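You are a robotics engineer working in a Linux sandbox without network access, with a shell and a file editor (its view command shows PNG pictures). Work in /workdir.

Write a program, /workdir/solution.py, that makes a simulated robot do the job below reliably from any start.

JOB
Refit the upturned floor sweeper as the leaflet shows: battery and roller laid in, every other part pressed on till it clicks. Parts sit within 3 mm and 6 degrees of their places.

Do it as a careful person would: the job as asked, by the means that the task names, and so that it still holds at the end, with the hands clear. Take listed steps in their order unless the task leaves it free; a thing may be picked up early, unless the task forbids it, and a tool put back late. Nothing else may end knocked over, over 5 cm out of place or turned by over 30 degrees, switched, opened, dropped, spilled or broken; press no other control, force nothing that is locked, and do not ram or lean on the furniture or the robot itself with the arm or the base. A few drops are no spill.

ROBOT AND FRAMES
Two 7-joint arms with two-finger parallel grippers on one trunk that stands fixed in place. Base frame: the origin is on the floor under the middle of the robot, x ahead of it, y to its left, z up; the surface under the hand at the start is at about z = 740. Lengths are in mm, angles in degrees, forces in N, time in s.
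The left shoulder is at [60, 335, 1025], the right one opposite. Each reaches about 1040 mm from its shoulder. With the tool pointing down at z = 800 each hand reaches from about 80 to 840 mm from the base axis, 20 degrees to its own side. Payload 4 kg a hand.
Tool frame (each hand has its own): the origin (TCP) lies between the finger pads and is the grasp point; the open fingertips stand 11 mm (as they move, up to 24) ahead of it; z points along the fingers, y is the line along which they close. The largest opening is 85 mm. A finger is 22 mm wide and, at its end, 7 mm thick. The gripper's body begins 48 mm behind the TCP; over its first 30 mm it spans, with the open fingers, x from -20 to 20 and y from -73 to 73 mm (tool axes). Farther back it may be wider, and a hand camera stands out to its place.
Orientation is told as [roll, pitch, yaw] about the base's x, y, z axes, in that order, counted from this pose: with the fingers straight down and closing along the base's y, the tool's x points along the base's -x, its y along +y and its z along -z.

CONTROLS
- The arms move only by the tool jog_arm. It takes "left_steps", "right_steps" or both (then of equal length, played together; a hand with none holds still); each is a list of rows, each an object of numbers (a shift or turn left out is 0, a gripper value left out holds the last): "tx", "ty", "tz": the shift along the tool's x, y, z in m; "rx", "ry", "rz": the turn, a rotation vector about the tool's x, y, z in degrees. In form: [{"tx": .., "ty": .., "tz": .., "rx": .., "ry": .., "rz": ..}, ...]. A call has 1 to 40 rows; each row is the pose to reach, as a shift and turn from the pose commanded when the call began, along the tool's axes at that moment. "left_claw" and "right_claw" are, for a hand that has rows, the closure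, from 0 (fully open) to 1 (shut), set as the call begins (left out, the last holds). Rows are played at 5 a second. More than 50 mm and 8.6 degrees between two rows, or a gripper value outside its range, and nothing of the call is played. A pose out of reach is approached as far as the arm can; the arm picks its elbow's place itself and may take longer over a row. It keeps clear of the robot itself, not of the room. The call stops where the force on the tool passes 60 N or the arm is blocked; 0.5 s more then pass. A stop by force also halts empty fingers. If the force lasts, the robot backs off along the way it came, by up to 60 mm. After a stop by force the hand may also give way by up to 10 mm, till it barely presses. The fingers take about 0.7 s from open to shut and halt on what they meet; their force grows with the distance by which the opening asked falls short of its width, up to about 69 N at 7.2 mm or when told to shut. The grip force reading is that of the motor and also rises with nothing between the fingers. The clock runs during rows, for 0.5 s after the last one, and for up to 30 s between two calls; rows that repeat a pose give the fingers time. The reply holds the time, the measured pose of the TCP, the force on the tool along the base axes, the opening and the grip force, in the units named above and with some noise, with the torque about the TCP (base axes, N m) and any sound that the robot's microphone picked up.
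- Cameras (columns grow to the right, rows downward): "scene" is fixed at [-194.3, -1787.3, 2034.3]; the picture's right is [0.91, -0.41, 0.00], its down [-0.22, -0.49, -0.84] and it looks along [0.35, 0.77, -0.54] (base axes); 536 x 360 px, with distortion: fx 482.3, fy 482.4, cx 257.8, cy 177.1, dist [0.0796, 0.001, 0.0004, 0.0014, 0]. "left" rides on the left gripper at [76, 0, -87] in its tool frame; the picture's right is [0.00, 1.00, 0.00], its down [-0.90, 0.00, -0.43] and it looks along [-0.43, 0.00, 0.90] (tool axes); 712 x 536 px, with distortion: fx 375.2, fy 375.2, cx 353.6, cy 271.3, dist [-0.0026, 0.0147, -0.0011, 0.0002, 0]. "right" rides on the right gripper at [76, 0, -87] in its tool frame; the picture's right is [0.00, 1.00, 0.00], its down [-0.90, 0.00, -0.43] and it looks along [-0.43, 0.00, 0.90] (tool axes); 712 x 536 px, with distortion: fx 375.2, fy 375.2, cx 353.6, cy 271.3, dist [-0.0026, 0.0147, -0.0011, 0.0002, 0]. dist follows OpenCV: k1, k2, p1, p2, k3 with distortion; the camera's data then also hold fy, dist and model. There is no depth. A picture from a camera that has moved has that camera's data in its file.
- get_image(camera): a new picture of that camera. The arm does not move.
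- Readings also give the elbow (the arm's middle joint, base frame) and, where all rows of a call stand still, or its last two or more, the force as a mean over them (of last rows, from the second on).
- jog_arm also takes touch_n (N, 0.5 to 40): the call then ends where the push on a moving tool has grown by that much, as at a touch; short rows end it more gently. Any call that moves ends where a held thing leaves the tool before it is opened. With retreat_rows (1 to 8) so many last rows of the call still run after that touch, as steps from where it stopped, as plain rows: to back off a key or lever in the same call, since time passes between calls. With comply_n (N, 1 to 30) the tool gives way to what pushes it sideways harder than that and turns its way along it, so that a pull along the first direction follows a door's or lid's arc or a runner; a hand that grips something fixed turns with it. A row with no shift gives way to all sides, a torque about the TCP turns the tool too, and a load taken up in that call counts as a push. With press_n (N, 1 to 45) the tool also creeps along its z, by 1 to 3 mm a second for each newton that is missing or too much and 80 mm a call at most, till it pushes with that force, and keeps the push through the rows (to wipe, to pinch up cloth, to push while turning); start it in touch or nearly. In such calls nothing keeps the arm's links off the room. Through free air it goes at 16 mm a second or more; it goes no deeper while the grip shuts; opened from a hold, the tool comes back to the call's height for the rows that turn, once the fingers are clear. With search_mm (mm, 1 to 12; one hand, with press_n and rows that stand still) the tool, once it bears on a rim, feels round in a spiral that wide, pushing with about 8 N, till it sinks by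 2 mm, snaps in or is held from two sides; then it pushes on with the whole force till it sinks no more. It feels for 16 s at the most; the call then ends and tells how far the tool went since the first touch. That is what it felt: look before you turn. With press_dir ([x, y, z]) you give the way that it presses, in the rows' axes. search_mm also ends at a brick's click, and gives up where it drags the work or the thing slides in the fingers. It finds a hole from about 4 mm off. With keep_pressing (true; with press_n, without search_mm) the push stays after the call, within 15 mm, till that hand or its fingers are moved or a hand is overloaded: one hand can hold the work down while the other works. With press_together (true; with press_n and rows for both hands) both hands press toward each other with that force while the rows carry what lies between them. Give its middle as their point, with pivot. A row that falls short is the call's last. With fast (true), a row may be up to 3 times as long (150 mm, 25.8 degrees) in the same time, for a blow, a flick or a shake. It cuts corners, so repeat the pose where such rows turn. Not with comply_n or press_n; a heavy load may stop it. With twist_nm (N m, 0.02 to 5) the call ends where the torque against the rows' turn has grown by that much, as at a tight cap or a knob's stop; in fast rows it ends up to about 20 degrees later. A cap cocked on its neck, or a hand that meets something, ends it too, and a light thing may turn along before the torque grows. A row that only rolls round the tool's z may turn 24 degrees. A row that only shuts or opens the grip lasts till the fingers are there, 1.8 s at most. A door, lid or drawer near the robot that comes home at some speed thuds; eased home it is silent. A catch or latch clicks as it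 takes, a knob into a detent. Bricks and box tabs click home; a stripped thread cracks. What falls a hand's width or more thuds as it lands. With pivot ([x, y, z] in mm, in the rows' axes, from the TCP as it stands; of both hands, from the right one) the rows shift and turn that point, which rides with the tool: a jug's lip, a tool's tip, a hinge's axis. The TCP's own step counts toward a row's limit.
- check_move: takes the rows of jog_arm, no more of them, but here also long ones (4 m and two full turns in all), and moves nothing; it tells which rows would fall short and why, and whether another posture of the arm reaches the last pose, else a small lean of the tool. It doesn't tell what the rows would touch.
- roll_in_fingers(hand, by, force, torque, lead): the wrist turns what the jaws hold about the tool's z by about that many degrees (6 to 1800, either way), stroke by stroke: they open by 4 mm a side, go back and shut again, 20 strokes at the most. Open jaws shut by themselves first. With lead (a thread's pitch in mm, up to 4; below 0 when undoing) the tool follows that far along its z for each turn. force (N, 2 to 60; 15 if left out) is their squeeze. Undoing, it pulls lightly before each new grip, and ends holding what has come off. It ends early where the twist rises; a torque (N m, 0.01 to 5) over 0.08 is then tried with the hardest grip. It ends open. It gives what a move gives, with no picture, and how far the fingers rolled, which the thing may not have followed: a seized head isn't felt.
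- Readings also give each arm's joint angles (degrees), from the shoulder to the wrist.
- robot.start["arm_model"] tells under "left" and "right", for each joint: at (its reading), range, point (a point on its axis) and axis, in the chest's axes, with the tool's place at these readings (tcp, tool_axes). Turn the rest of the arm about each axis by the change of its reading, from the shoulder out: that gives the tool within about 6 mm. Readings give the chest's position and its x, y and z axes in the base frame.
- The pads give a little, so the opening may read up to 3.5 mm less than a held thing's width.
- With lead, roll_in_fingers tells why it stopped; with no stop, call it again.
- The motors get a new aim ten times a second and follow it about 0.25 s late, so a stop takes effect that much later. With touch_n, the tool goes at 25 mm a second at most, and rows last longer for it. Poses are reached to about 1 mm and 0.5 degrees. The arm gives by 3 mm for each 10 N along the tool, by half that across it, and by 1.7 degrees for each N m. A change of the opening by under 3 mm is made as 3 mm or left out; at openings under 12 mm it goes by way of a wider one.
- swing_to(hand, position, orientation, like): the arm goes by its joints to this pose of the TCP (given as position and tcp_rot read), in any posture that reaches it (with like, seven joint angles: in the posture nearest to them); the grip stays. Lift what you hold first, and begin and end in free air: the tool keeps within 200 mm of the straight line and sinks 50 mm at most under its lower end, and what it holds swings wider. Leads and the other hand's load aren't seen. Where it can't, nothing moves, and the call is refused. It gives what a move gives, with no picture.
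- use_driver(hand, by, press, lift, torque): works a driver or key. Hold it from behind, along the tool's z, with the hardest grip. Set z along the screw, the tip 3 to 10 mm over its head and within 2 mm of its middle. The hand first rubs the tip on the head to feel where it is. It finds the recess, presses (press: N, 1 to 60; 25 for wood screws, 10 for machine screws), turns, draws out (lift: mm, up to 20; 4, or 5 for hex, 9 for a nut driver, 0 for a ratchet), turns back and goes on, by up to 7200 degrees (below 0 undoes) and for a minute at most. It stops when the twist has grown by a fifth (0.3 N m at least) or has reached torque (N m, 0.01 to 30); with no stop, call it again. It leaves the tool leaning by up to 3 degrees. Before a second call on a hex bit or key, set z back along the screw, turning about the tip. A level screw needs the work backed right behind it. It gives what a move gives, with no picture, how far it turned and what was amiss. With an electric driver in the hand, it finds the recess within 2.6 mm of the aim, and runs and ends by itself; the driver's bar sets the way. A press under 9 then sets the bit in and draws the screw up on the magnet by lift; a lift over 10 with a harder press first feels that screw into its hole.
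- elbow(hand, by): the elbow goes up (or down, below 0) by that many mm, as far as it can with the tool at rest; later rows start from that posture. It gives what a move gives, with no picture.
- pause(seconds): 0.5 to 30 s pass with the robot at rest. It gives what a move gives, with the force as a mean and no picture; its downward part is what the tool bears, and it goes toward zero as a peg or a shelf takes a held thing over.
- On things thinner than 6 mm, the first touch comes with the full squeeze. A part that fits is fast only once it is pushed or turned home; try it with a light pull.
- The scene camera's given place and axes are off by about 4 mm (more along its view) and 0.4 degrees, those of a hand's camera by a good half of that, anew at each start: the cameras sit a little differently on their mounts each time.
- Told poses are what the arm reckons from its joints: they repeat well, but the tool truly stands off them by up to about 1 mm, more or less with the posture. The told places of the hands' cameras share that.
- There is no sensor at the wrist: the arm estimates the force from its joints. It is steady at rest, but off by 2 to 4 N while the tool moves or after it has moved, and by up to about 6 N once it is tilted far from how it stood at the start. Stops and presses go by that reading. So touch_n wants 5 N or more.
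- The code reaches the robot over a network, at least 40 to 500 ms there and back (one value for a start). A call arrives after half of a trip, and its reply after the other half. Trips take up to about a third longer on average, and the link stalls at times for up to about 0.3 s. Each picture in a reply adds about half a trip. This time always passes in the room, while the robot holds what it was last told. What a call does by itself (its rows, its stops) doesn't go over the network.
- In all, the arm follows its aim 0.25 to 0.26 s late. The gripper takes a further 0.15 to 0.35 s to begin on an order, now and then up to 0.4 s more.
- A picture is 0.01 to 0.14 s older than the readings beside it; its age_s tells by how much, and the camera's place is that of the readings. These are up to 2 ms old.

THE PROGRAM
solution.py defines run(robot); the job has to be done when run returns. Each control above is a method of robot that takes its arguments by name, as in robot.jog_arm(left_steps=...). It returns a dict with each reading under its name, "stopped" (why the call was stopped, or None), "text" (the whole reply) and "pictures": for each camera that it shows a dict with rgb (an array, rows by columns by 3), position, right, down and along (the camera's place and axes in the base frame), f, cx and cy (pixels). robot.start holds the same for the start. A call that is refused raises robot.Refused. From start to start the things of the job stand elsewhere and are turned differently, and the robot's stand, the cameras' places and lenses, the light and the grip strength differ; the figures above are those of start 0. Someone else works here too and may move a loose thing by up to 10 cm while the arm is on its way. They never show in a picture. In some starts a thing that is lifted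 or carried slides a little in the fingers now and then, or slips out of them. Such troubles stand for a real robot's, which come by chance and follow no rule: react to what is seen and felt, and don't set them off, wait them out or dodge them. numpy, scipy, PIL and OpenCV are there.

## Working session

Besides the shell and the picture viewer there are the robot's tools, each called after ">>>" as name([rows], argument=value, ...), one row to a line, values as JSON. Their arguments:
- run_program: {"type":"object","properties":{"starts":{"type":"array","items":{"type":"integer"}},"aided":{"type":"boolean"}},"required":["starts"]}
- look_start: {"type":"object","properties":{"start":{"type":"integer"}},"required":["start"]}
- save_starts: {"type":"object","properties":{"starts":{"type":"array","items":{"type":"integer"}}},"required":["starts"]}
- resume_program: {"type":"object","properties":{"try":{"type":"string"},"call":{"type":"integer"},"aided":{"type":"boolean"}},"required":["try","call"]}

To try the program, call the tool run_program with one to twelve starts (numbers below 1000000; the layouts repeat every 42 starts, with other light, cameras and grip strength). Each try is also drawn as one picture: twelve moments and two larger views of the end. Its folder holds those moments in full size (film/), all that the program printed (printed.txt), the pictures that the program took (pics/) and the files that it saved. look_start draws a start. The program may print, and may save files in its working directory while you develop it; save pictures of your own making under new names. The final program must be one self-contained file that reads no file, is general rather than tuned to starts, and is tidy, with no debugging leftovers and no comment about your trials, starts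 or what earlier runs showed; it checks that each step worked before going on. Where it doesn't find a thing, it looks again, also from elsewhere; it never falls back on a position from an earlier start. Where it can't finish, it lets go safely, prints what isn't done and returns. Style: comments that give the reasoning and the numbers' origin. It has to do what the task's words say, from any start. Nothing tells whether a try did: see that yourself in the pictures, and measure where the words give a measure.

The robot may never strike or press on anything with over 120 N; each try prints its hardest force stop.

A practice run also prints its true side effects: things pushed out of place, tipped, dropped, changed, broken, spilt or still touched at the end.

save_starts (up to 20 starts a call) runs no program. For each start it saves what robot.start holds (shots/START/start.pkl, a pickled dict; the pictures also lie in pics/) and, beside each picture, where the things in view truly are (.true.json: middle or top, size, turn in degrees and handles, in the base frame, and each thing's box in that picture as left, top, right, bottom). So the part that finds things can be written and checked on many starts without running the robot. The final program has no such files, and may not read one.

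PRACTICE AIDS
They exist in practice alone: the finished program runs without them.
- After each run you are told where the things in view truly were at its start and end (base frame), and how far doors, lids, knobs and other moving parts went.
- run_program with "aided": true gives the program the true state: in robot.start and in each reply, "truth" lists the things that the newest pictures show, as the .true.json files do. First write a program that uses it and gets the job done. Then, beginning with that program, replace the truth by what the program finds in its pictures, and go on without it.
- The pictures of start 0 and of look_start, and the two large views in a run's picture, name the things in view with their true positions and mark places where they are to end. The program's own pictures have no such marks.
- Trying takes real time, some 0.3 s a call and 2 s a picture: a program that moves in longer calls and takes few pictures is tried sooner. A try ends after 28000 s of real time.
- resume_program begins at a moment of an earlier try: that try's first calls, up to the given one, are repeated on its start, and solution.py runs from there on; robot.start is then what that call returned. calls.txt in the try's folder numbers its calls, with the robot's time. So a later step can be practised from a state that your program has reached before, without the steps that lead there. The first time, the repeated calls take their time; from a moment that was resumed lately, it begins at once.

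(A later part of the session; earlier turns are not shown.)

View /workdir/tmp/a.png

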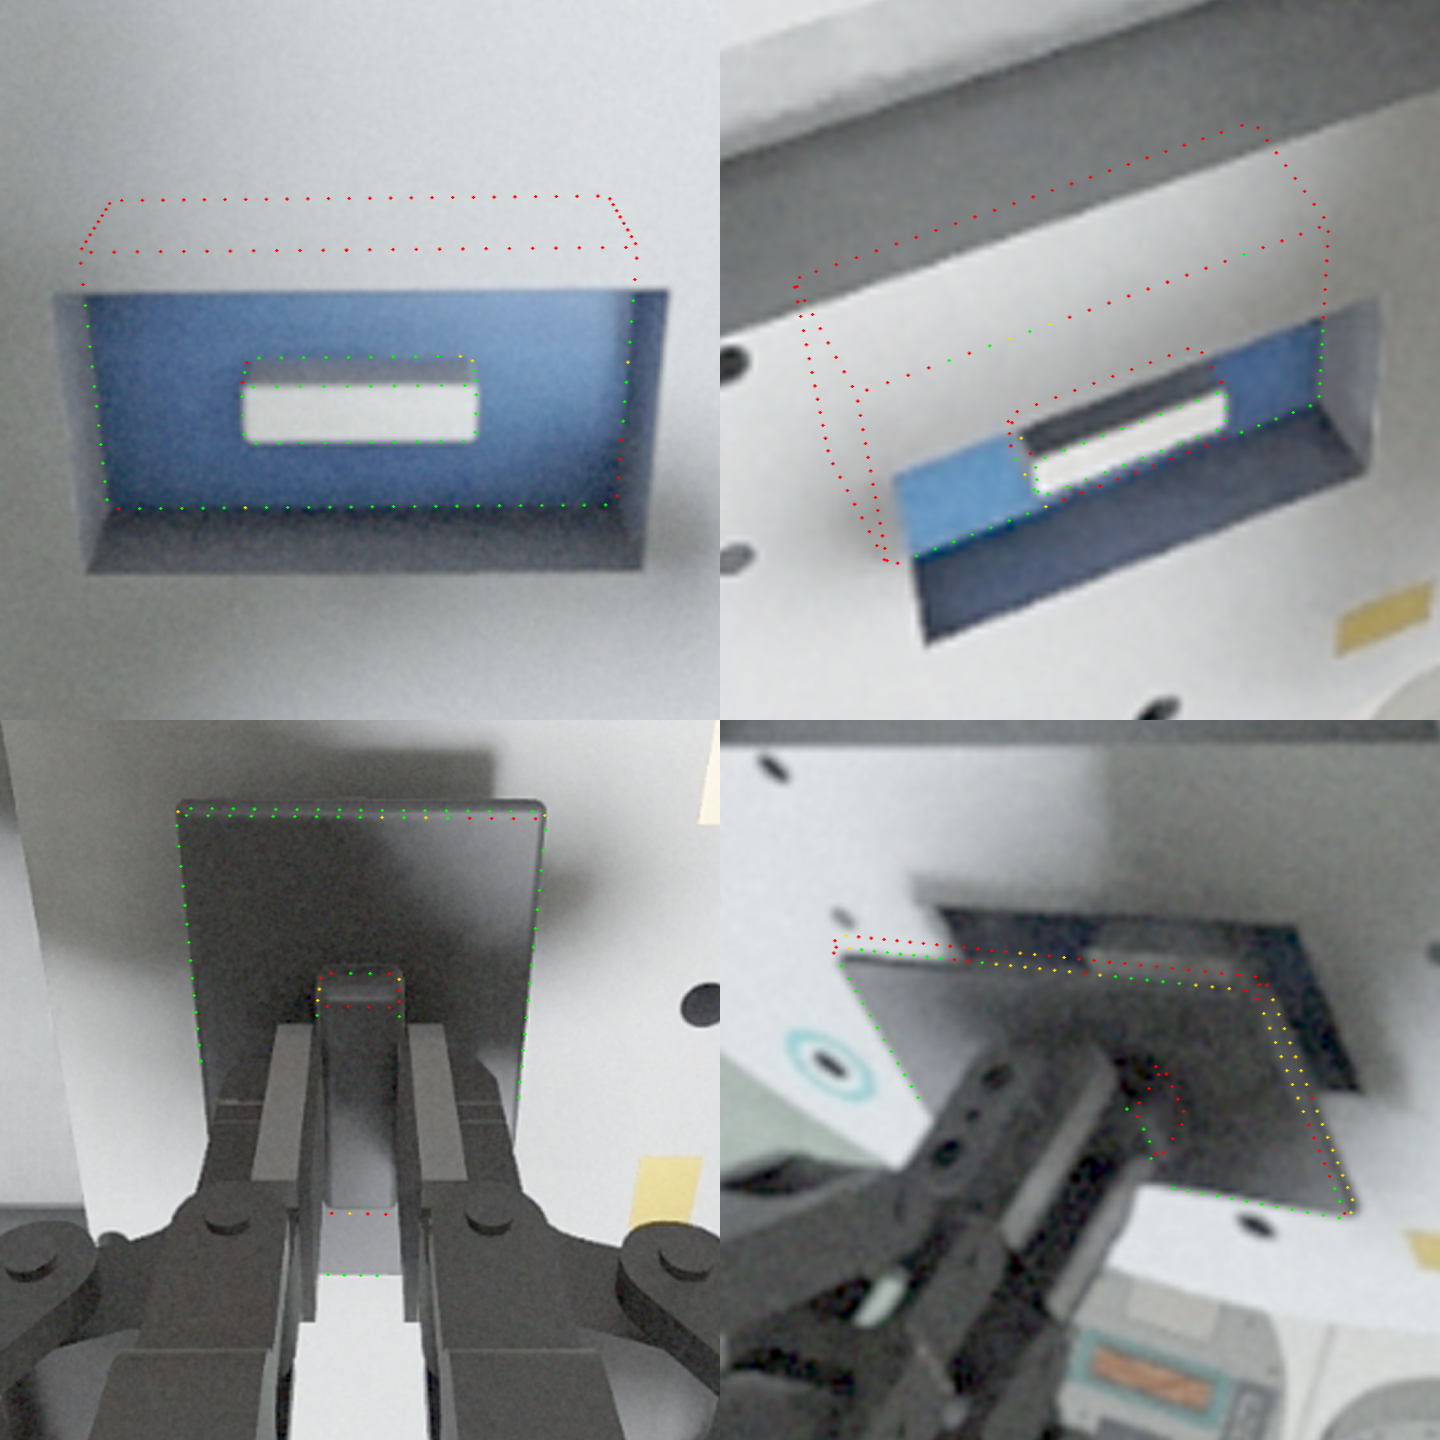

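```bash
cd /workdir; ls; wc -l src/*.py; cat src/p0*.py src/p1*.py src/p2*.py
```

```text
dev
pics
runs
shots
solution.py
src
start0
tmp
   10 src/p0_head.py
  181 src/p1_geom.py
  123 src/p2_models.py
  241 src/p3_vision.py
  250 src/p4_search.py
  141 src/p5_arm.py
  175 src/p6_grips.py
  156 src/p7_scene.py
  401 src/p8_job.py
 1678 total
import functools
import itertools
import re
from dataclasses import dataclass, field

import cv2
import numpy as np
from scipy.linalg import block_diag
from scipy.spatial import ConvexHull
from scipy.spatial.transform import Rotation
# ----------------------------------------------------------------------------
# Geometry. Lengths are in mm, angles in degrees, poses are 4 x 4 matrices.
# ----------------------------------------------------------------------------
X, Y, Z = np.eye(3)
DOWN = np.diag([-1.0, 1.0, -1.0, 1.0])  # the tool at roll = pitch = yaw = 0


def unit(v):
    v = np.asarray(v, float)
    return v / np.maximum(np.linalg.norm(v, axis=-1, keepdims=True), 1e-12)


def pose(position=(0, 0, 0), rotation=np.eye(3)):
    T = np.eye(4)
    T[:3, :3], T[:3, 3] = rotation, position
    return T


def shift(x=0.0, y=0.0, z=0.0):
    return pose((x, y, z))


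def turn(axis, degrees):
    return pose(rotation=cv2.Rodrigues(unit(axis) * np.radians(degrees))[0])


def inv(T):
    return pose(-T[:3, :3].T @ T[:3, 3], T[:3, :3].T)


def apply(T, points):
    return points @ T[:3, :3].T + T[:3, 3]


def nudged(T, step):
    """T moved by step[:3] and turned about its own origin by step[3:] (radians)."""
    return pose(T[:3, 3] + step[:3], cv2.Rodrigues(np.array(step[3:], float))[0] @ T[:3, :3])


def offset(A, B):
    """The step that takes A to B, in the form that nudged() takes."""
    return np.r_[B[:3, 3] - A[:3, 3], Rotation.from_matrix(B[:3, :3] @ A[:3, :3].T).as_rotvec()]


def apart(A, B):
    """Distance and angle between two poses."""
    step = offset(A, B)
    return np.linalg.norm(step[:3]), np.degrees(np.linalg.norm(step[3:]))


def angle(a, b):
    return np.degrees(np.arccos(np.clip(unit(a) @ unit(b), -1, 1)))


def heading(v):
    return np.degrees(np.arctan2(v[1], v[0]))


def wrap(degrees):
    return (degrees + 180) % 360 - 180


def swing(a, b):
    """The shortest turn that takes direction a to direction b."""
    axis = np.cross(a, b)
    if np.linalg.norm(axis) < 1e-9:
        axis = np.cross(a, X if abs(unit(a)[0]) < 0.9 else Y)
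    return turn(axis, angle(a, b))


def box(x, y, z, chamfer=0.0):
    """Corners of a box. x and y are half sizes or ranges; the chamfer is at its foot."""
    (x0, x1), (y0, y1) = ((-v, v) if np.isscalar(v) else v for v in (x, y))
    levels = ((z[0], chamfer), (z[0] + chamfer, 0), (z[1], 0))
    return np.array([(a, b, h) for h, c in levels for a in (x0 + c, x1 - c) for b in (y0 + c, y1 - c)])


def lathe(profile, sides=32):
    """Corners of a body turned about z from (radius, height) pairs."""
    a = np.arange(sides) * 2 * np.pi / sides
    return np.array([(r * np.cos(t), r * np.sin(t), h) for r, h in profile for t in a])


def circle(x, y, radius):
    return lathe([(radius, 0)], int(np.clip(2.5 * radius, 16, 180))) + (x, y, 0)


def rectangle(x, y, half_x, half_y):
    return np.array([(x + a * half_x, y + b * half_y, 0) for a, b in ((-1, -1), (1, -1), (1, 1), (-1, 1))])


def along_edge(a, b, spacing):
    n = max(1, round(np.linalg.norm(b - a) / spacing))
    return a + (b - a) * ((np.arange(n) + 0.5) / n)[:, None], (b - a) / n


class Solid:
    """A union of convex pieces, each given by its corners."""

    def __init__(self, pieces):
        self.hulls = [ConvexHull(corners) for corners in pieces]
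        planes = [np.unique(h.equations.round(5), axis=0) for h in self.hulls]
        self.first = np.cumsum([0] + [len(p) for p in planes[:-1]])
        self.normals, self.offsets = np.vstack(planes)[:, :3], np.vstack(planes)[:, 3]
        self.corners = np.vstack([h.points[h.vertices] for h in self.hulls])

    def piece_distances(self, points):
        return np.maximum.reduceat(points @ self.normals.T + self.offsets, self.first, axis=1)

    def distance(self, points):
        """Signed distance; off a corner it errs on the near side."""
        return self.piece_distances(points).min(1)

    def hides(self, points, eye, grow=-0.2):
        """Which of the points' sight lines to the eye pass through the solid."""
        near = points @ self.normals.T + (self.offsets - grow)
        far = self.normals @ eye + (self.offsets - grow)
        cut = near / np.where(near == far, 1e-9, near - far)
        enter = np.where(near > 0, np.where(far > 0, 2.0, cut), 0.0)
        leave = np.where((near <= 0) & (far > 0), cut, 1.0)
        return (np.maximum.reduceat(enter, self.first, axis=1)
                < np.minimum.reduceat(leave, self.first, axis=1)).any(1)


class Model(Solid):
    """A solid with coloured pieces and the edges that a camera can see on it.

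    Twins are the turns that leave its shape as it is. Lines are closed outlines drawn on its top.
    A peg is the length under its origin that can stand in a hole.
    """

    def __init__(self, pieces, twins, lines=(), peg=0.0, spacing=3.0, edges=True):
        super().__init__([corners for _, corners in pieces])
        self.twins, self.peg = twins, peg
        self.middle = apply(np.mean(twins, 0), (self.corners.min(0) + self.corners.max(0)) / 2)
        self.radius = np.linalg.norm(self.corners - self.middle, axis=1).max()
        samples, patches = [], []
        generator = np.random.default_rng(0)
        for index, ((colour, _), hull) in enumerate(zip(pieces, self.hulls)):
            normals = hull.equations[:, :3]
            for face, corners in enumerate(hull.simplices):
                for k, other in enumerate(hull.neighbors[face]):
                    if edges and other > face and normals[face] @ normals[other] < 0.9999:
                        points, step = along_edge(*hull.points[np.delete(corners, k)], spacing)
                        samples += [(p, step, normals[face], normals[other], index) for p in points]
            triangles = hull.points[hull.simplices]
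            area = np.linalg.norm(np.cross(*(triangles[:, 1:] - triangles[:, :1]).swapaxes(0, 1)), axis=1) / 2
            for face in generator.choice(len(area), int(area.sum() / spacing ** 2 / 2) + 1, p=area / area.sum()):
                patches.append((generator.dirichlet([1, 1, 1]) @ triangles[face], normals[face], colour))
        for line in lines:
            for a, b in zip(line, np.roll(line, -1, 0)):
                points, step = along_edge(a, b, spacing)
                samples += [(p, step, Z, Z, -1) for p in points]
        points, steps, side_a, side_b, owner = map(np.array, zip(*samples))
        # A bend of over 50 degrees shows as a line; a gentler one only as an outline.
        sharp = (np.einsum("ij,ij->i", side_a, side_b) < 0.64) | (owner < 0)
        # No edge shows where it is buried in another piece or where a face runs on flush past it.
        buried, flush = True, False
        for a, b in ((side_a, side_b), (side_b, side_a)):
            onward = unit(b - a * np.einsum("ij,ij->i", a, b)[:, None])
            buried &= self.distance(points - 0.3 * onward + 0.3 * a) < 0
            flush |= ((self.distance(points + 0.6 * onward - 0.1 * a) < 0)
                      & (self.distance(points + 0.6 * onward + 0.1 * a) > 0) & sharp)
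        keep = (owner < 0) | ~(buried | flush)
        self.points, self.steps, self.sharp = points[keep], steps[keep], sharp[keep]
        self.side_a, self.side_b = side_a[keep], side_b[keep]
        points, normals, colours = map(np.array, zip(*patches))
        keep = (self.distance(points + 0.3 * normals) > 0.1) & (colours != "")
        self.patches, self.patch_normals, self.patch_colours = points[keep], normals[keep], colours[keep]

    def seen_edges(self, eye):
        """Indices of the edge samples that show from the eye (in the model's frame)."""
        sight = eye - self.points
        a, b = (np.einsum("ij,ij->i", side, sight) > 0 for side in (self.side_a, self.side_b))
        index = np.flatnonzero((a != b) | (a & self.sharp))
        return index[~self.hides(self.points[index], eye)]

    def seen_patches(self, eye):
        sight = unit(eye - self.patches)
        index = np.flatnonzero(np.einsum("ij,ij->i", self.patch_normals, sight) > 0.3)
        return index[~self.hides(self.patches[index], eye)]


# ----------------------------------------------------------------------------
# The things of the job, as measured in close pictures from several sides.
# ----------------------------------------------------------------------------
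def rounded_slab(x, half_y, z, radius):
    """Corners of a slab that spans the range x, with its upright edges rounded."""
    arc = np.radians(np.arange(0, 91, 30))
    return np.array([(end + sx * radius * (np.cos(a) - 1), sy * (half_y + radius * (np.sin(a) - 1)), h)
                     for end, sx in zip(x, (-1, 1)) for sy in (-1, 1) for a in arc for h in z])


def stem(radius, length):
    return lathe([(radius, 0), (radius, 3 - length), (radius - 1.4, -length)], 16)


def tuft(k):
    """The two pieces of a side brush's k-th arm, which rises by 7 degrees."""
    T = turn(Z, 90 + 120 * k) @ shift(z=5.5) @ turn(Y, 83)
    return [("teal", apply(T, lathe([(2, 11), (2, 25.5)], 12))),
            ("", apply(T, lathe([(1.3, 25.5), (4, 46)], 12) * (0.5, 1, 1)))]


def turns(count, axis=Z):
    return [turn(axis, 360 * k / count) for k in range(count)]


ALONG_X = turn(Y, 90)
AXLE = shift(z=33) @ ALONG_X

BATTERY = Model([("blue", box(36, 19, (0, 26), 2.5)), ("white", box(15, 4, (26, 35.5)))], turns(2))
COVER = Model([("grey", box(36, 19, (-6, 0), 2.0)), ("grey", box(43, 25, (0, 3))),
               ("grey", box(19, 5.7, (3, 12.6)))], turns(2), peg=6)
ROLLER = Model([("orange", apply(ALONG_X, lathe([(16.7, -69), (16.7, 69)], 24))),
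                ("grey", box((69, 79), 14, (-8, 8))), ("grey", box((-79, -69), 14, (-8, 8)))],
               [a @ b for a in turns(2) for b in turns(2, X)])
GUARD = Model([("teal", apply(T, corners)) for T in turns(2) for corners in (
    box(71, (18.5, 28.5), (0, 9)),
    np.vstack([rounded_slab((75, 85), 28.5, (0, 9), 4), box((71, 75), 28.5, (0, 9))]),
    stem(3, 7) + (55, 24.5, 0))], turns(2), peg=7)
DRIVE = Model([("grey", box(21, 43, (0, 35), 3.0)),
               ("grey", apply(AXLE, lathe([(26, -9.5), (28, -7.5), (28, 7.5), (26, 9.5)]))),
               ("grey", apply(AXLE, lathe([(18.5, -10), (18.5, 10)])))], turns(2))
CASTOR = Model([("grey", lathe([(17, 0), (17, 11.5)])),
                ("white", lathe([(13 * np.cos(a), 11 + 13 * np.sin(a)) for a in np.radians([0, 18, 36, 54, 71, 88])], 20)),
                ("grey", stem(4, 14))], turns(24), [circle(0, 0, 13.1) + 11.5 * Z], peg=14, spacing=2.0)
BRUSH = Model([("teal", lathe([(12.7, 0), (12.7, 12)])), ("grey", stem(4, 10))] + tuft(0) + tuft(1) + tuft(2),
              turns(3), peg=10, spacing=2.0)

# The sweeper's frame lies in the middle of its upturned floor, with y toward the castor.
SWEEPER_RADIUS, SWEEPER_HEIGHT = 150.0, 70.0
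TROUGH = np.array([(sx * x, -14 + sx * y, 0) for sx in (1, -1)
                   for x, y in ((70.5, -20), (70.5, -14.5), (79.5, -14.5), (79.5, 14.5), (70.5, 14.5), (70.5, 20))])
WELLS = [(rectangle(0, 60, 36.5, 19.5), 42), (rectangle(0, -14, 79.5, 14.5), 16), (rectangle(0, -14, 70.5, 20), 29),
         (rectangle(113, 0, 21.5, 43.5), 35), (rectangle(-113, 0, 21.5, 43.5), 35)]  # outline, depth


class Sweeper(Model):
    hollows = Solid([np.vstack([outline + 3 * Z, outline - depth * Z]) for outline, depth in WELLS])

    def hides(self, points, eye, grow=-0.2):
        """What lies in a well shows through its mouth."""
        mouth = points + (eye - points) * (points[:, 2:] / (points[:, 2:] - eye[2])).clip(0)
        shows = (self.hollows.distance(points) < 1) & (self.hollows.distance(mouth) < 0.3)
        return super().hides(points, eye, grow) & ~shows


SWEEPER = Sweeper(
    [("white", lathe([(SWEEPER_RADIUS, 0), (SWEEPER_RADIUS, -SWEEPER_HEIGHT)], 48))], turns(1),
    [circle(0, 0, SWEEPER_RADIUS), circle(0, 121, 4.5), rectangle(0, 60, 36.5, 19.5), TROUGH,
     rectangle(0, -92, 52, 27.5), circle(55, 10.5, 3.5), circle(-55, -38.5, 3.5)]
    + [line for s in (-1, 1) for line in (
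        rectangle(113 * s, 0, 21.5, 43.5), rectangle(42 * s, 120, 9, 6), rectangle(122 * s, 66, 4, 7),
        circle(90 * s, 88, 11), circle(90 * s, 88, 7.5), circle(90 * s, 88, 4.5),
        circle(60 * s, 45, 3), circle(122 * s, -60, 3), circle(85 * s, -100, 3))],
    spacing=4.0, edges=False)
BOARD = Model([("wood", rounded_slab((-100, 100), 145, (0, 18), 10))], turns(2), spacing=8.0)
LEAFLET = Model([("white", np.array([(x, y, z) for x in (-210, 210) for y, z in ((-96, 0), (96, 0), (0, 265))]))],
                turns(2), spacing=8.0)
TABLE = 740.0


# ----------------------------------------------------------------------------
# The hand, in the tool's frame, measured with the other hand's camera.
# ----------------------------------------------------------------------------
OPENING = 85.0


def fingertip(width):
    """How far the fingertips stand ahead of the TCP.

    The fingers swing on 57.5 mm links, which gives the stated 11 mm (open) to 24 mm (shut).
    """
    return np.sqrt(57.5 ** 2 - (width / 2 - 5.5) ** 2) - 33.0


def finger_pieces(width):
    w, tip = width / 2, fingertip(width)
    knuckle = np.array([(58 + 6 * w / 42.5, -64 - 23 * w / 42.5)])  # the outer link's upper end

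    def link(half_x, ends, thick):
        return np.array([(x, y + dy, z + dz) for x in (-half_x, half_x) for y, z in ends
                         for dy in (-thick, thick) for dz in (-thick, thick)])

    one = [box(11, (w, w + 7), (tip - 38, tip)),
           box(8, (w + 7, w + 13), (tip - 38, tip - 6)),
           link(14, [(w + 7, tip - 45), (w + 23, tip - 50)], 7),
           link(14, [(w + 23, tip - 50), knuckle[0]], 7),
           link(19, [(w + 8, tip - 47), (13, -80)], 6)]
    return [corners * (1, side, 1) for side in (1, -1) for corners in one]


HAND_PIECES = [np.vstack([box(20, 22, (-100, -48)), box(20, 42, (-100, -80))]),  # palm
               lathe([(39, -100), (39, -240)], 12),                              # gripper body and wrist
               box((-57, -33), 19, (-125, -82)),                                 # box on its back
               np.vstack([box((62, 97), 15, (-118, -84)), box((35, 40), 8, (-130, -115))]),  # hand camera
               box((35, 80), 48, (-176, -134)),                                  # the wrist's own camera
               lathe([(52, -240), (52, -355)], 12)]


@functools.cache
def hand_solid(width, pieces=len(HAND_PIECES)):
    return Solid(finger_pieces(width) + HAND_PIECES[:pieces])
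```

```bash
cd /workdir; cat src/p3*.py src/p4*.py
```

```text
# ----------------------------------------------------------------------------
# Pictures, and fitting a model's edges to them.
# ----------------------------------------------------------------------------
# Shades of each colour, measured on the things under varied light and glare: the means, then
# the spreads, of log(red / green), log(blue / green) and log(brightness / white).
SHADES = {
    "blue": [(-0.14, 0.17, -0.22, 0.08, 0.06, 0.20), (-0.46, 0.34, -0.50, 0.10, 0.05, 0.25)],
    "teal": [(-0.46, -0.01, -0.30, 0.15, 0.03, 0.20), (-0.42, -0.07, -0.65, 0.15, 0.06, 0.30)],
    "orange": [(0.40, -0.67, -0.40, 0.05, 0.11, 0.14), (0.51, -0.87, -0.70, 0.06, 0.10, 0.25)],
    "grey": [(0.00, 0.00, -0.70, 0.025, 0.025, 0.32), (0.07, -0.09, -1.30, 0.06, 0.07, 0.40)],
    "white": [(0.00, 0.00, 0.00, 0.025, 0.025, 0.10), (0.01, -0.01, -0.15, 0.03, 0.03, 0.14)],
    "wood": [(0.11, -0.19, -0.11, 0.025, 0.04, 0.12), (0.16, -0.30, -0.45, 0.035, 0.06, 0.30)],
    "mat": [(-0.08, -0.10, -0.52, 0.025, 0.028, 0.16), (-0.08, -0.14, -1.00, 0.05, 0.05, 0.45)],
}
COLOURS = list(SHADES)


def colour_chances(rgb, white):
    """For each pixel, the chance of each of COLOURS."""
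    rgb = rgb / white + 0.02
    features = np.log([rgb[..., 0] / rgb[..., 1], rgb[..., 2] / rgb[..., 1], rgb.mean(-1)])
    likely = [sum((1 + sum(((f - m) / s) ** 2 for f, m, s in zip(features, shade[:3], shade[3:])) / 6) ** -4.5
                  / float(np.prod(shade[3:])) for shade in shades) for shades in SHADES.values()]  # Student's t
    return np.stack(likely, -1) / (sum(likely) + 0.1)[..., None]


def slopes_of(rgb):
    """Slopes of brightness and two colour differences, and the brightness to judge them by."""
    mix = np.float32([[0.33, 0.34, 0.33], [1.1, -1.1, 0], [0.45, 0.45, -0.9]])
    image = cv2.transform(cv2.GaussianBlur(rgb, (0, 0), 0.8), mix)
    return (np.dstack([cv2.Sobel(image, cv2.CV_32F, *d, scale=0.125) for d in ((1, 0), (0, 1))]),
            cv2.GaussianBlur(image[..., 0], (0, 0), 2.0) + 0.1)


def told_pose(picture):
    axes = np.array([picture["right"], picture["down"], picture["along"]]).T
    return pose(picture["position"], Rotation.from_matrix(axes).as_matrix())


class Camera:
    """What is learnt about one hand camera: its place on the hand and its colour cast."""

    def __init__(self, picture, tool):
        # Its told place and the tool's reading differ steadily by about 1 mm. The hand is
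        # steered by the reading, so pictures are placed by it too, through the stated mount.
        self.bias = shift(*apply(tool, np.array([75.8, 0, -87])) - picture["position"])
        self.mount = inv(tool) @ self.bias @ told_pose(picture)
        self.error = np.eye(4)
        self.white = np.ones(3, np.float32)

    def balance(self, views, floor=None):
        """Take the sweeper's floor for white: at the given points, or else the brightest broad area."""
        views = [view for view in views if view.camera is self]
        if floor is None:
            pixels, band = np.vstack([view.rgb[::6, ::6].reshape(-1, 3) for view in views]), [93, 98]
        else:
            pixels, band = np.vstack([sample(view.rgb, view.pixels(floor))[view.sees(floor)] for view in views]), [50, 85]
        if len(pixels):
            low, high = np.percentile(pixels.min(1), band)
            self.white = np.median(pixels[(pixels.min(1) >= low) & (pixels.min(1) <= high)], axis=0)


class View:
    """One picture, with the pose of the hand that took it and what blocks its sight."""

    def __init__(self, picture, camera, width):
        self.camera, self.told = camera, camera.bias @ told_pose(picture)
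        self.tool = self.told @ inv(camera.mount)
        self.focal = np.array([picture["f"], picture.get("fy", picture["f"])])
        self.centre = np.array([picture["cx"], picture["cy"]])
        self.lens = np.array(picture.get("dist", np.zeros(5)), float)
        self.hands = [(hand_solid(round(width), 1), self.tool)]
        self.rgb = picture["rgb"].astype(np.float32) / 255
        self.size = np.array(self.rgb.shape[1::-1])
        self.slopes, self.brightness = slopes_of(self.rgb)
        # Most of a picture is plain, so the median slope measures the grain.
        self.grain = float(np.median(np.linalg.norm(self.slopes[::3, ::3, :3], axis=2)))

    @property
    def frame(self):
        return self.told @ self.camera.error

    def move(self, T):
        """Correct the picture's place."""
        self.told, self.hands[0] = T @ self.told, (self.hands[0][0], T @ self.tool)

    def project(self, points):
        """Pixels of points given in the camera's frame."""
        x, y = (points[:, :2] / np.maximum(points[:, 2:], 1.0)).clip(-1.5, 1.5).T
        k1, k2, p1, p2, k3 = self.lens
        r = x * x + y * y
        bulge = 1 + r * (k1 + r * (k2 + r * k3))
        return np.c_[x * bulge + 2 * p1 * x * y + p2 * (r + 2 * x * x),
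                     y * bulge + 2 * p2 * x * y + p1 * (r + 2 * y * y)] * self.focal + self.centre

    def pixels(self, points):
        return self.project(apply(inv(self.frame), points))

    def sees(self, points, blockers=()):
        """Which points lie in the picture with no finger or other thing before them."""
        pixels, eye = self.pixels(points), self.frame[:3, 3]
        seen = ((pixels > 4) & (pixels < self.size - 5)).all(1) & ((points - eye) @ self.frame[:3, 2] > 20)
        for solid, T, grow in [(*hand, 1.5) for hand in self.hands] + [(*b, 0.5) for b in blockers]:
            back = inv(T)
            seen[seen] = ~solid.hides(apply(back, points[seen]), apply(back, eye), grow)
        return seen


def sample(image, pixels):
    grid = pixels.reshape(len(pixels), -1, 2).astype(np.float32)
    values = cv2.remap(image, grid, None, cv2.INTER_LINEAR, borderMode=cv2.BORDER_REPLICATE)
    return values.reshape(pixels.shape[:-1] + image.shape[2:])


class Outline:
    """The edge samples of a model that one view shows, and where the picture has them."""

    def __init__(self, model, T, view, blockers):
        index = model.seen_edges(apply(inv(T), view.frame[:3, 3]))
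        index = index[view.sees(apply(T, model.points[index]), blockers)]
        self.view, self.index = view, index
        self.points, self.steps = model.points[index], model.steps[index]

    def match(self, T, reach):
        """Look across each sample, up to `reach` pixels, for an edge that runs its way."""
        view = self.view
        local = inv(view.frame) @ T
        middle = view.project(apply(local, self.points))
        along = view.project(apply(local, self.points + self.steps)) - middle
        self.length = np.minimum(np.linalg.norm(along, axis=1), 8.0)
        along = unit(along)
        self.across = along[:, ::-1] * (1, -1)
        stride = 0.5 if reach < 4 else 1.0
        offsets = np.arange(-np.ceil(reach) - stride, np.ceil(reach) + 1.5 * stride, stride)
        line = middle[:, None] + offsets[:, None] * self.across[:, None]
        slopes = sum(sample(view.slopes, line + k * 0.3 * (self.length[:, None] * along)[:, None])
                     for k in (-1, 0, 1)) / 3
        over, lengthwise = (np.linalg.norm(slopes[..., :3] * d[:, None, :1] + slopes[..., 3:] * d[:, None, 1:], axis=2)
                            for d in (self.across, along))
        contrast = (over - lengthwise - 1.2 * view.grain).clip(0)[:, 1:-1] / sample(view.brightness, line)[:, 1:-1]
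        peak = (over[:, 1:-1] > over[:, :-2]) & (over[:, 1:-1] >= over[:, 2:])
        strength = peak * contrast / (contrast + 0.012)
        best = (strength * np.exp(-(offsets[1:-1] / reach) ** 2)).argmax(1)
        rows = np.arange(len(best))
        before, at, after = (over[rows, best + k] for k in range(3))
        self.gap = offsets[best + 1] + stride * (0.5 * (before - after) / (before - 2 * at + after - 1e-9)).clip(-1, 1)
        self.strength = strength[rows, best]
        self.found = middle + self.gap[:, None] * self.across

    def equations(self, T, scale):
        """Residuals, their weights, and their slopes by the model's and the camera's pose."""
        frame = self.view.frame
        world = apply(T, self.points)
        local = apply(inv(frame), world)
        residual = np.einsum("ij,ij->i", self.found - self.view.project(local), self.across)
        slope = np.c_[self.across, -np.einsum("ij,ij->i", self.across, local[:, :2] / local[:, 2:])]
        slope *= self.view.focal[0] / local[:, 2:]
        in_world = slope @ frame[:3, :3].T
        # Neighbouring samples err alike: 25 px of edge count as one measurement good to 0.4 px.
        weight = self.strength ** 2 * self.length / 25 / 0.4 ** 2 / (1 + (residual / scale) ** 2) ** 2
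        return (residual, weight, np.c_[in_world, np.cross(world - T[:3, 3], in_world)],
                -np.c_[slope, np.cross(local, slope)])


def outlines(model, T, views, blockers):
    return [o for o in (Outline(model, T, view, blockers) for view in views) if len(o.index) > 3]


def stiffness(*sigmas):
    """A prior's weights from its spreads in x, y, z (mm) and about them (degrees)."""
    return np.diag(1 / (np.array(sigmas, float) * np.r_[1, 1, 1, np.radians([1, 1, 1])]) ** 2)


FREE = stiffness(30, 30, 30, 30, 30, 30)
ROUGH, FINE = (9, 7, 5, 4, 3, 2.5, 2), (3, 2.5, 2, 2)  # search reaches in px, round by round


def fit(model, T, views, prior=FREE, anchor=None, reaches=ROUGH, blockers=()):
    """Move the model from T onto the views' edges; the prior holds it to the anchor pose."""
    anchor = T if anchor is None else anchor
    for count, reach in enumerate(reaches):
        if count % 2 == 0:
            seen = outlines(model, T, views, blockers)
        for outline in seen:
            outline.match(T, reach)
        for _ in range(2):
            H, g = prior.copy(), prior @ offset(T, anchor)
            for outline in seen:
                residual, weight, J, _ = outline.equations(T, 0.6 * reach)
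                H += J.T @ (J * weight[:, None])
                g += J.T @ (residual * weight)
            T = nudged(T, np.linalg.solve(H, g))
    return T


def edge_support(model, T, views, blockers=()):
    """The share of the visible edge length that the pictures confirm, and that length in px."""
    confirmed = total = 0.0
    for outline in outlines(model, T, views, blockers):
        outline.match(T, 2.5)
        confirmed += outline.length @ (outline.strength * np.exp(-0.5 * (outline.gap / 1.1) ** 2))
        total += outline.length.sum()
    return confirmed / (total + 20), total


def colour_support(model, T, views, blockers=()):
    """How well the model's visible surface has its own colours in the pictures, from 0 to 1."""
    chances = [0.0]
    for view in views:
        index = model.seen_patches(apply(inv(T), view.frame[:3, 3]))[::3]
        index = index[view.sees(apply(T, model.patches[index]), blockers)]
        if len(index):
            seen = colour_chances(sample(view.rgb, view.pixels(apply(T, model.patches[index]))), view.camera.white)
            chances += [row[COLOURS.index(colour)] for row, colour in zip(seen, model.patch_colours[index])]
    return np.mean(chances)


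def calibrate(model, T, views, prior, blockers=()):
    """Fit a model's pose and the cameras' errors on their mounts together."""
    cameras = list(dict.fromkeys(view.camera for view in views))
    mount = stiffness(2.5, 2.5, 2.5, 0.3, 0.3, 0.3)  # the stated size of these errors
    anchor = T
    for reach in ROUGH + FINE:
        seen = outlines(model, T, views, blockers)
        for outline in seen:
            outline.match(T, reach)
        for _ in range(2):
            H = block_diag(prior, *[mount] * len(cameras))
            g = H @ np.concatenate([offset(T, anchor)] + [offset(c.error, np.eye(4)) for c in cameras])
            for outline in seen:
                residual, weight, by_model, by_camera = outline.equations(T, 0.6 * reach)
                J = np.hstack([by_model] + [by_camera * (c is outline.view.camera) for c in cameras])
                H += J.T @ (J * weight[:, None])
                g += J.T @ (residual * weight)
            steps = np.linalg.solve(H, g).reshape(-1, 6)
            T = nudged(T, steps[0])
            for camera, step in zip(cameras, steps[1:]):
                camera.error = camera.error @ nudged(np.eye(4), step)
    return T


# ----------------------------------------------------------------------------
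# The table's relief, and the search for a thing on it in any pose.
# ----------------------------------------------------------------------------
def disk(radius):
    return cv2.getStructuringElement(cv2.MORPH_ELLIPSE, (2 * radius + 1,) * 2)


class Terrain:
    """The height of the table and of the given things on it, on a 1 mm grid."""

    CORNER, SHAPE = np.array([100, -900]), (1100, 1800)

    def __init__(self, things=()):
        self.height = np.full(self.SHAPE, TABLE, np.float32)
        self.grown = {}
        for model, T in sorted(things, key=lambda thing: thing[0] is not SWEEPER):
            for hull in model.hulls:
                self.add(ConvexHull(apply(T, hull.points[hull.vertices])))
            for outline, depth in WELLS if model is SWEEPER else ():
                corners = 16 * (apply(T, outline)[:, :2] - self.CORNER)[:, ::-1]
                cv2.fillPoly(self.height, [corners.round().astype(np.int32)], T[2, 3] - depth, shift=4)

    def add(self, hull):
        low = (hull.min_bound[:2] - self.CORNER).astype(int).clip(0, self.SHAPE)
        high = (hull.max_bound[:2] - self.CORNER + 2).astype(int).clip(0, self.SHAPE)
        if (high <= low).any():
            return
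        x, y = np.ogrid[low[0]:high[0], low[1]:high[1]]
        inside = np.zeros(high - low, np.uint8)
        outline = cv2.convexHull((16 * (hull.points[:, :2] - self.CORNER - low))[:, ::-1].round().astype(np.int32))
        cv2.fillConvexPoly(inside, outline, 1, shift=4)
        top = np.full(high - low, hull.max_bound[2])
        for a, b, c, d in np.unique(hull.equations[hull.equations[:, 2] > 0.1].round(4), axis=0):
            top = np.minimum(top, -(a * (x + self.CORNER[0]) + b * (y + self.CORNER[1]) + d) / c)
        patch = self.height[low[0]:high[0], low[1]:high[1]]
        np.maximum(patch, top, out=patch, where=inside > 0)

    def under(self, points, radius=0):
        """The greatest height within the radius of each point; the least, for a radius below 0."""
        if radius not in self.grown:
            self.grown[radius] = (cv2.dilate if radius > 0 else cv2.erode)(self.height, disk(abs(radius)))
        x, y = ((points[..., k] - (self.CORNER[k] - 0.5)).astype(int).clip(0, self.SHAPE[k] - 1) for k in (0, 1))
        return self.grown[radius][x, y]


SPREAD, PIXELS = 1.4, 420  # a plan view reaches 54 degrees from straight down, at 2.5 mm a pixel from 380 mm


def plan_view(view, blockers):
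    """A picture's features as a camera in its place would see them looking straight down.

    The channels are a weight and, times that, the edges' strength as a vector at twice
    their direction's angle, and the chances of the colours. What shows a blocker has no weight.
    """
    def resized(image, count):
        return cv2.resize(np.float32(image), (count, count),
                          interpolation=cv2.INTER_AREA if count < len(image) else cv2.INTER_LINEAR)

    slants = ((np.arange(140) + 0.5) / 70 - 1) * SPREAD
    rays = np.dstack([*np.meshgrid(slants, slants, indexing="ij"), -np.ones((140, 140))])
    points = view.frame[:3, 3] + (view.frame[2, 3] - TABLE) * rays.reshape(-1, 3)
    seen = cv2.erode(view.sees(points, blockers).reshape(140, 140).astype(np.uint8), disk(1))
    weight = resized(seen / (rays ** 2).sum(2) ** 2, PIXELS)  # slanting sights count less
    rgb = sample(view.rgb, resized(view.pixels(points).reshape(140, 140, 2), 2 * PIXELS))
    slopes, brightness = slopes_of(rgb)
    doubled = -((slopes[..., 3:] + 1j * slopes[..., :3]) ** 2).sum(2)
    contrast = (np.sqrt(abs(doubled)) - 1.5 * view.grain).clip(0) / brightness
    edges = doubled / (abs(doubled) + 1e-12) * contrast / (contrast + 0.02)
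    channels = np.dstack([np.ones_like(weight), resized(np.dstack([edges.real, edges.imag]), PIXELS),
                          colour_chances(resized(rgb, PIXELS), view.camera.white)])
    return np.float32(channels * weight[..., None])


class Evidence:
    """The mean of what several pictures show at each point of a box over the table.

    Where a surface really is, the pictures agree; above and below it they blur each other.
    """

    STEP = np.float32([3, 3, 6])

    def __init__(self, views, low, high, blockers=()):
        self.views, self.low = views, np.float32(low)
        self.shape = ((np.array(high) - low) / self.STEP).astype(int) + 1
        sums = np.zeros((self.shape[2], *self.shape[:2], 3 + len(COLOURS)), np.float32)
        for view in views:
            plan, eye = plan_view(view, blockers), view.frame[:3, 3]
            for layer, z in zip(sums, low[2] + self.STEP[2] * np.arange(self.shape[2])):
                scale = PIXELS / 2 / SPREAD / max(eye[2] - z, 20)
                x, y = (self.low[:2] - eye[:2]) * scale + PIXELS / 2 - 0.5
                layer += cv2.warpAffine(plan, np.array([[self.STEP[1] * scale, 0, y], [0, self.STEP[0] * scale, x]]),
                                        layer.shape[1::-1], flags=cv2.INTER_LINEAR | cv2.WARP_INVERSE_MAP)
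        self.means = (sums[..., 1:] / (sums[..., :1] + 0.2)).transpose(3, 1, 2, 0).copy()
        self.edges, self.colours = self.means[0] + 1j * self.means[1], self.means[2:]

    def mat(self):
        """The points where the bare mat shows, and how far it stretches around each."""
        bare = self.colours[COLOURS.index("mat"), ..., round((TABLE - self.low[2]) / self.STEP[2])] > 0.4
        bare = cv2.morphologyEx(np.uint8(bare), cv2.MORPH_CLOSE, disk(2))
        around = cv2.distanceTransform(np.pad(bare, 1), cv2.DIST_L2, 3)[1:-1, 1:-1] * self.STEP[0]
        return np.c_[np.argwhere(bare) * self.STEP[:2] + self.low[:2], np.zeros(bare.sum())], around[bare > 0]

    def cells(self, points):
        x, y, z = (((points[..., k] - self.low[k]) / self.STEP[k] + 0.5).astype(np.int32).clip(0, self.shape[k] - 1)
                   for k in range(3))
        return (x * self.shape[1] + y) * self.shape[2] + z


class Template:
    """What a model in one attitude looks like from above: edges, colours, and a rim without them."""

    def __init__(self, model, attitude, generator, ceiling):
        self.frame = attitude @ shift(*-model.middle)
        self.foot = apply(self.frame, model.corners)[:, 2].min()
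        eye = 1e5 * attitude[2, :3]
        count = int(np.clip(model.radius / 2, 35, 90))

        def some(index, points):
            index = index[apply(self.frame, points[index])[:, 2] < self.foot + ceiling]
            return generator.choice(index, count, replace=len(index) < count)

        edges = model.seen_edges(eye)
        steps = model.steps @ attitude[:3, :3].T
        edges = some(edges[abs(unit(steps[edges])[:, 2]) < 0.95], model.points)
        patches = some(model.seen_patches(eye), model.patches)
        rim = np.repeat(model.points[edges], 12, 0)
        rim += 6 * unit(generator.normal(size=rim.shape) * (1, 1, 0)) @ attitude[:3, :3]
        rim = rim[some(np.flatnonzero(~model.hides(rim - eye / 300, eye, 4.0)), rim)]
        nearest = np.linalg.norm(rim[:, None] - model.patches[patches], axis=2).argmin(1)
        self.points = np.float32(apply(self.frame, np.vstack([model.points[edges], model.patches[patches], rim])))
        self.turns = np.exp(-2j * np.arctan2(steps[edges, 1], steps[edges, 0])).astype(np.complex64)
        colours = np.array([COLOURS.index(colour) for colour in model.patch_colours[patches]])
        self.colours, self.count = np.r_[colours, colours[nearest]], count

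    def poses(self, states):
        """A state is a place, a lean (a rotation vector about x and y) and a yaw."""
        lean = Rotation.from_rotvec(states[:, 3:] * (1, 1, 0)) * Rotation.from_rotvec(states[:, 3:] * Z)
        return np.float32(lean.as_matrix()), np.float32(states[:, :3])

    def scores(self, states, evidence):
        rotations, places = self.poses(states)
        cells = evidence.cells((rotations.reshape(-1, 3) @ self.points.T).reshape(len(states), 3, -1).swapaxes(1, 2)
                               + places[:, None])
        edges = (evidence.edges.take(cells[:, :self.count]) @ self.turns * np.exp(-2j * states[:, 5])).real
        colours = evidence.colours.take(cells[:, self.count:] + self.colours * evidence.edges.size)
        return (2 * edges + colours @ np.repeat([1.0, -0.6], self.count)) / self.count


def guesses(model, attitude, evidence, terrain, generator, lean):
    """Likely poses of a model near one attitude, bred from random ones: (score, pose) pairs."""
    template = Template(model, attitude, generator, evidence.shape[2] * evidence.STEP[2] - 10)
    count = 20000
    states = generator.normal(size=(count, 6)) * (0, 0, 3, lean, lean, 0)
    states[:, 5] = generator.uniform(-np.pi, np.pi, count)
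    # Each first guess lays one of the model's patches on a spot that stands out in the model's main colour.
    chance = evidence.colours[np.bincount(template.colours).argmax()].max(2).astype(float)
    chance = (chance - cv2.blur(chance, (int(model.radius) + 10,) * 2)).clip(0.01) ** 3
    spots = np.transpose(np.unravel_index(generator.choice(chance.size, count, p=chance.ravel() / chance.sum()), chance.shape))
    spots = evidence.low[:2] + spots * evidence.STEP[:2]
    patches = template.points[template.count + generator.integers(template.count, size=count)]
    states[:, :2] = spots - np.einsum("nij,nj->ni", template.poses(states)[0], patches)[:, :2]
    ground = np.where(generator.random(count) < 0.5, terrain.under(states, 12), terrain.under(spots))
    in_hole = generator.integers(2, size=count) * (attitude[2, 2] > 0.99)
    states[:, 2] += ground - template.foot - model.peg * in_hole
    twist = min(8 / model.radius, 0.3)
    for size in (1.0, 0.8, 0.6, 0.4, 0.3, 0.2, None):
        scores = template.scores(states, evidence)
        order = np.argsort(-scores)[:4000]
        # Only the best of each place and yaw lives on, which keeps the guesses varied.
        niches = np.round(states[order][:, [0, 1, 5]] / (30, 30, 0.5)) @ (1, 1e2, 1e4)
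        order = order[np.sort(np.unique(niches, return_index=True)[1])[:120 if size else 12]]
        states = states[order]
        if size:
            children = np.repeat(states, 24, 0)
            children += size * generator.normal(size=children.shape) * (6, 6, 5, *[twist * (lean > 0)] * 2, twist)
            states = np.vstack([states, children])
    return [(score, pose(place, rotation) @ template.frame)
            for score, rotation, place in zip(scores[order], *template.poses(states))]


def attitudes(model):
    """Ways a model may lie: a cube's 26 directions up, faces first, less twins and towers."""
    ups = []
    for up in sorted(itertools.product((0, 1, -1), repeat=3), key=lambda v: np.abs(v).sum())[1:]:
        low = np.ptp(model.corners @ unit(up)) < 110
        if low and all(angle(twin[:3, :3] @ up, other) > 20 for twin in model.twins for other in ups):
            ups.append(up)
    return [swing(up, Z) for up in ups]


def nearest_twin(model, T, goal):
    return min((T @ twin for twin in model.twins), key=lambda twin: apart(twin, goal)[1])


def closest_views(views, point, blockers, count=5):
    seeing = [view for view in views if view.sees(point[None], blockers)[0]]
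    return sorted(seeing, key=lambda view: np.linalg.norm(view.frame[:3, 3] - point))[:count]


def rests(model, T, terrain, slack):
    """Whether a model touches the ground without sinking into it. Its pegs may stand in holes."""
    points = apply(T, model.patches)
    sunk = (terrain.under(points, -slack) - points[:, 2]).max() - model.peg * (T[2, 2] > 0.95)
    return sunk < slack and (points[:, 2] - terrain.under(points, slack)).min() < slack


def rating(model, T, views, blockers):
    """How well the pictures bear a pose out, from 0 to 1."""
    return 0.75 * edge_support(model, T, views, blockers)[0] + 0.25 * colour_support(model, T, views, blockers)


def merit(model, T, views, blockers):
    """Among rival poses at one place, the true one explains the most edge length."""
    share, length = edge_support(model, T, views, blockers)
    return (share - 0.5) * length


def levelled(model, T):
    """The pose set flat on the table."""
    return shift(*T[:2, 3], TABLE - model.corners[:, 2].min()) @ turn(Z, heading(T[:3, 0]))


def search(model, evidence, known, lean, count=1):
    """Poses of a model that the pictures bear out, one for each place: (rating, pose), best first."""
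    terrain, generator = Terrain(known), np.random.default_rng(1)
    ranked = sorted((guess for way in (attitudes(model) if lean else [np.eye(4)])
                     for guess in guesses(model, way, evidence, terrain, generator, lean)), key=lambda guess: -guess[0])
    places = {}
    for _, T in ranked:
        T = T if lean else levelled(model, T)
        if rests(model, T, terrain, 9):
            spot = apply(T, model.middle)
            spot = next((p for p in places if np.linalg.norm(spot - p) < max(25, 0.7 * model.radius)), tuple(spot))
            if all(apart(nearest_twin(model, T, other), other)[1] > 12 or apart(T, other)[0] > 12
                   for other in places.setdefault(spot, [])):
                places[spot].append(T)
    prior = stiffness(10, 10, 5, 8, 8, 10) if lean else stiffness(10, 10, 0.1, 0.05, 0.05, 10)
    found = []
    for spot, rivals in list(places.items())[:10]:
        views = closest_views(evidence.views, spot + 5 * Z, known) if lean else evidence.views
        fits = [fit(model, T, views, prior, blockers=known) for T in rivals[:8]]
        fits = [T for T in fits if not lean or rests(model, T, terrain, 4)]
        if fits:
            T = max(fits, key=lambda T: merit(model, T, views, known))
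            found.append((rating(model, T, views, known), T if lean else levelled(model, T)))
        if sum(rated > 0.7 for rated, _ in found) == count:
            break
    return sorted(found, key=lambda pair: -pair[0])
```

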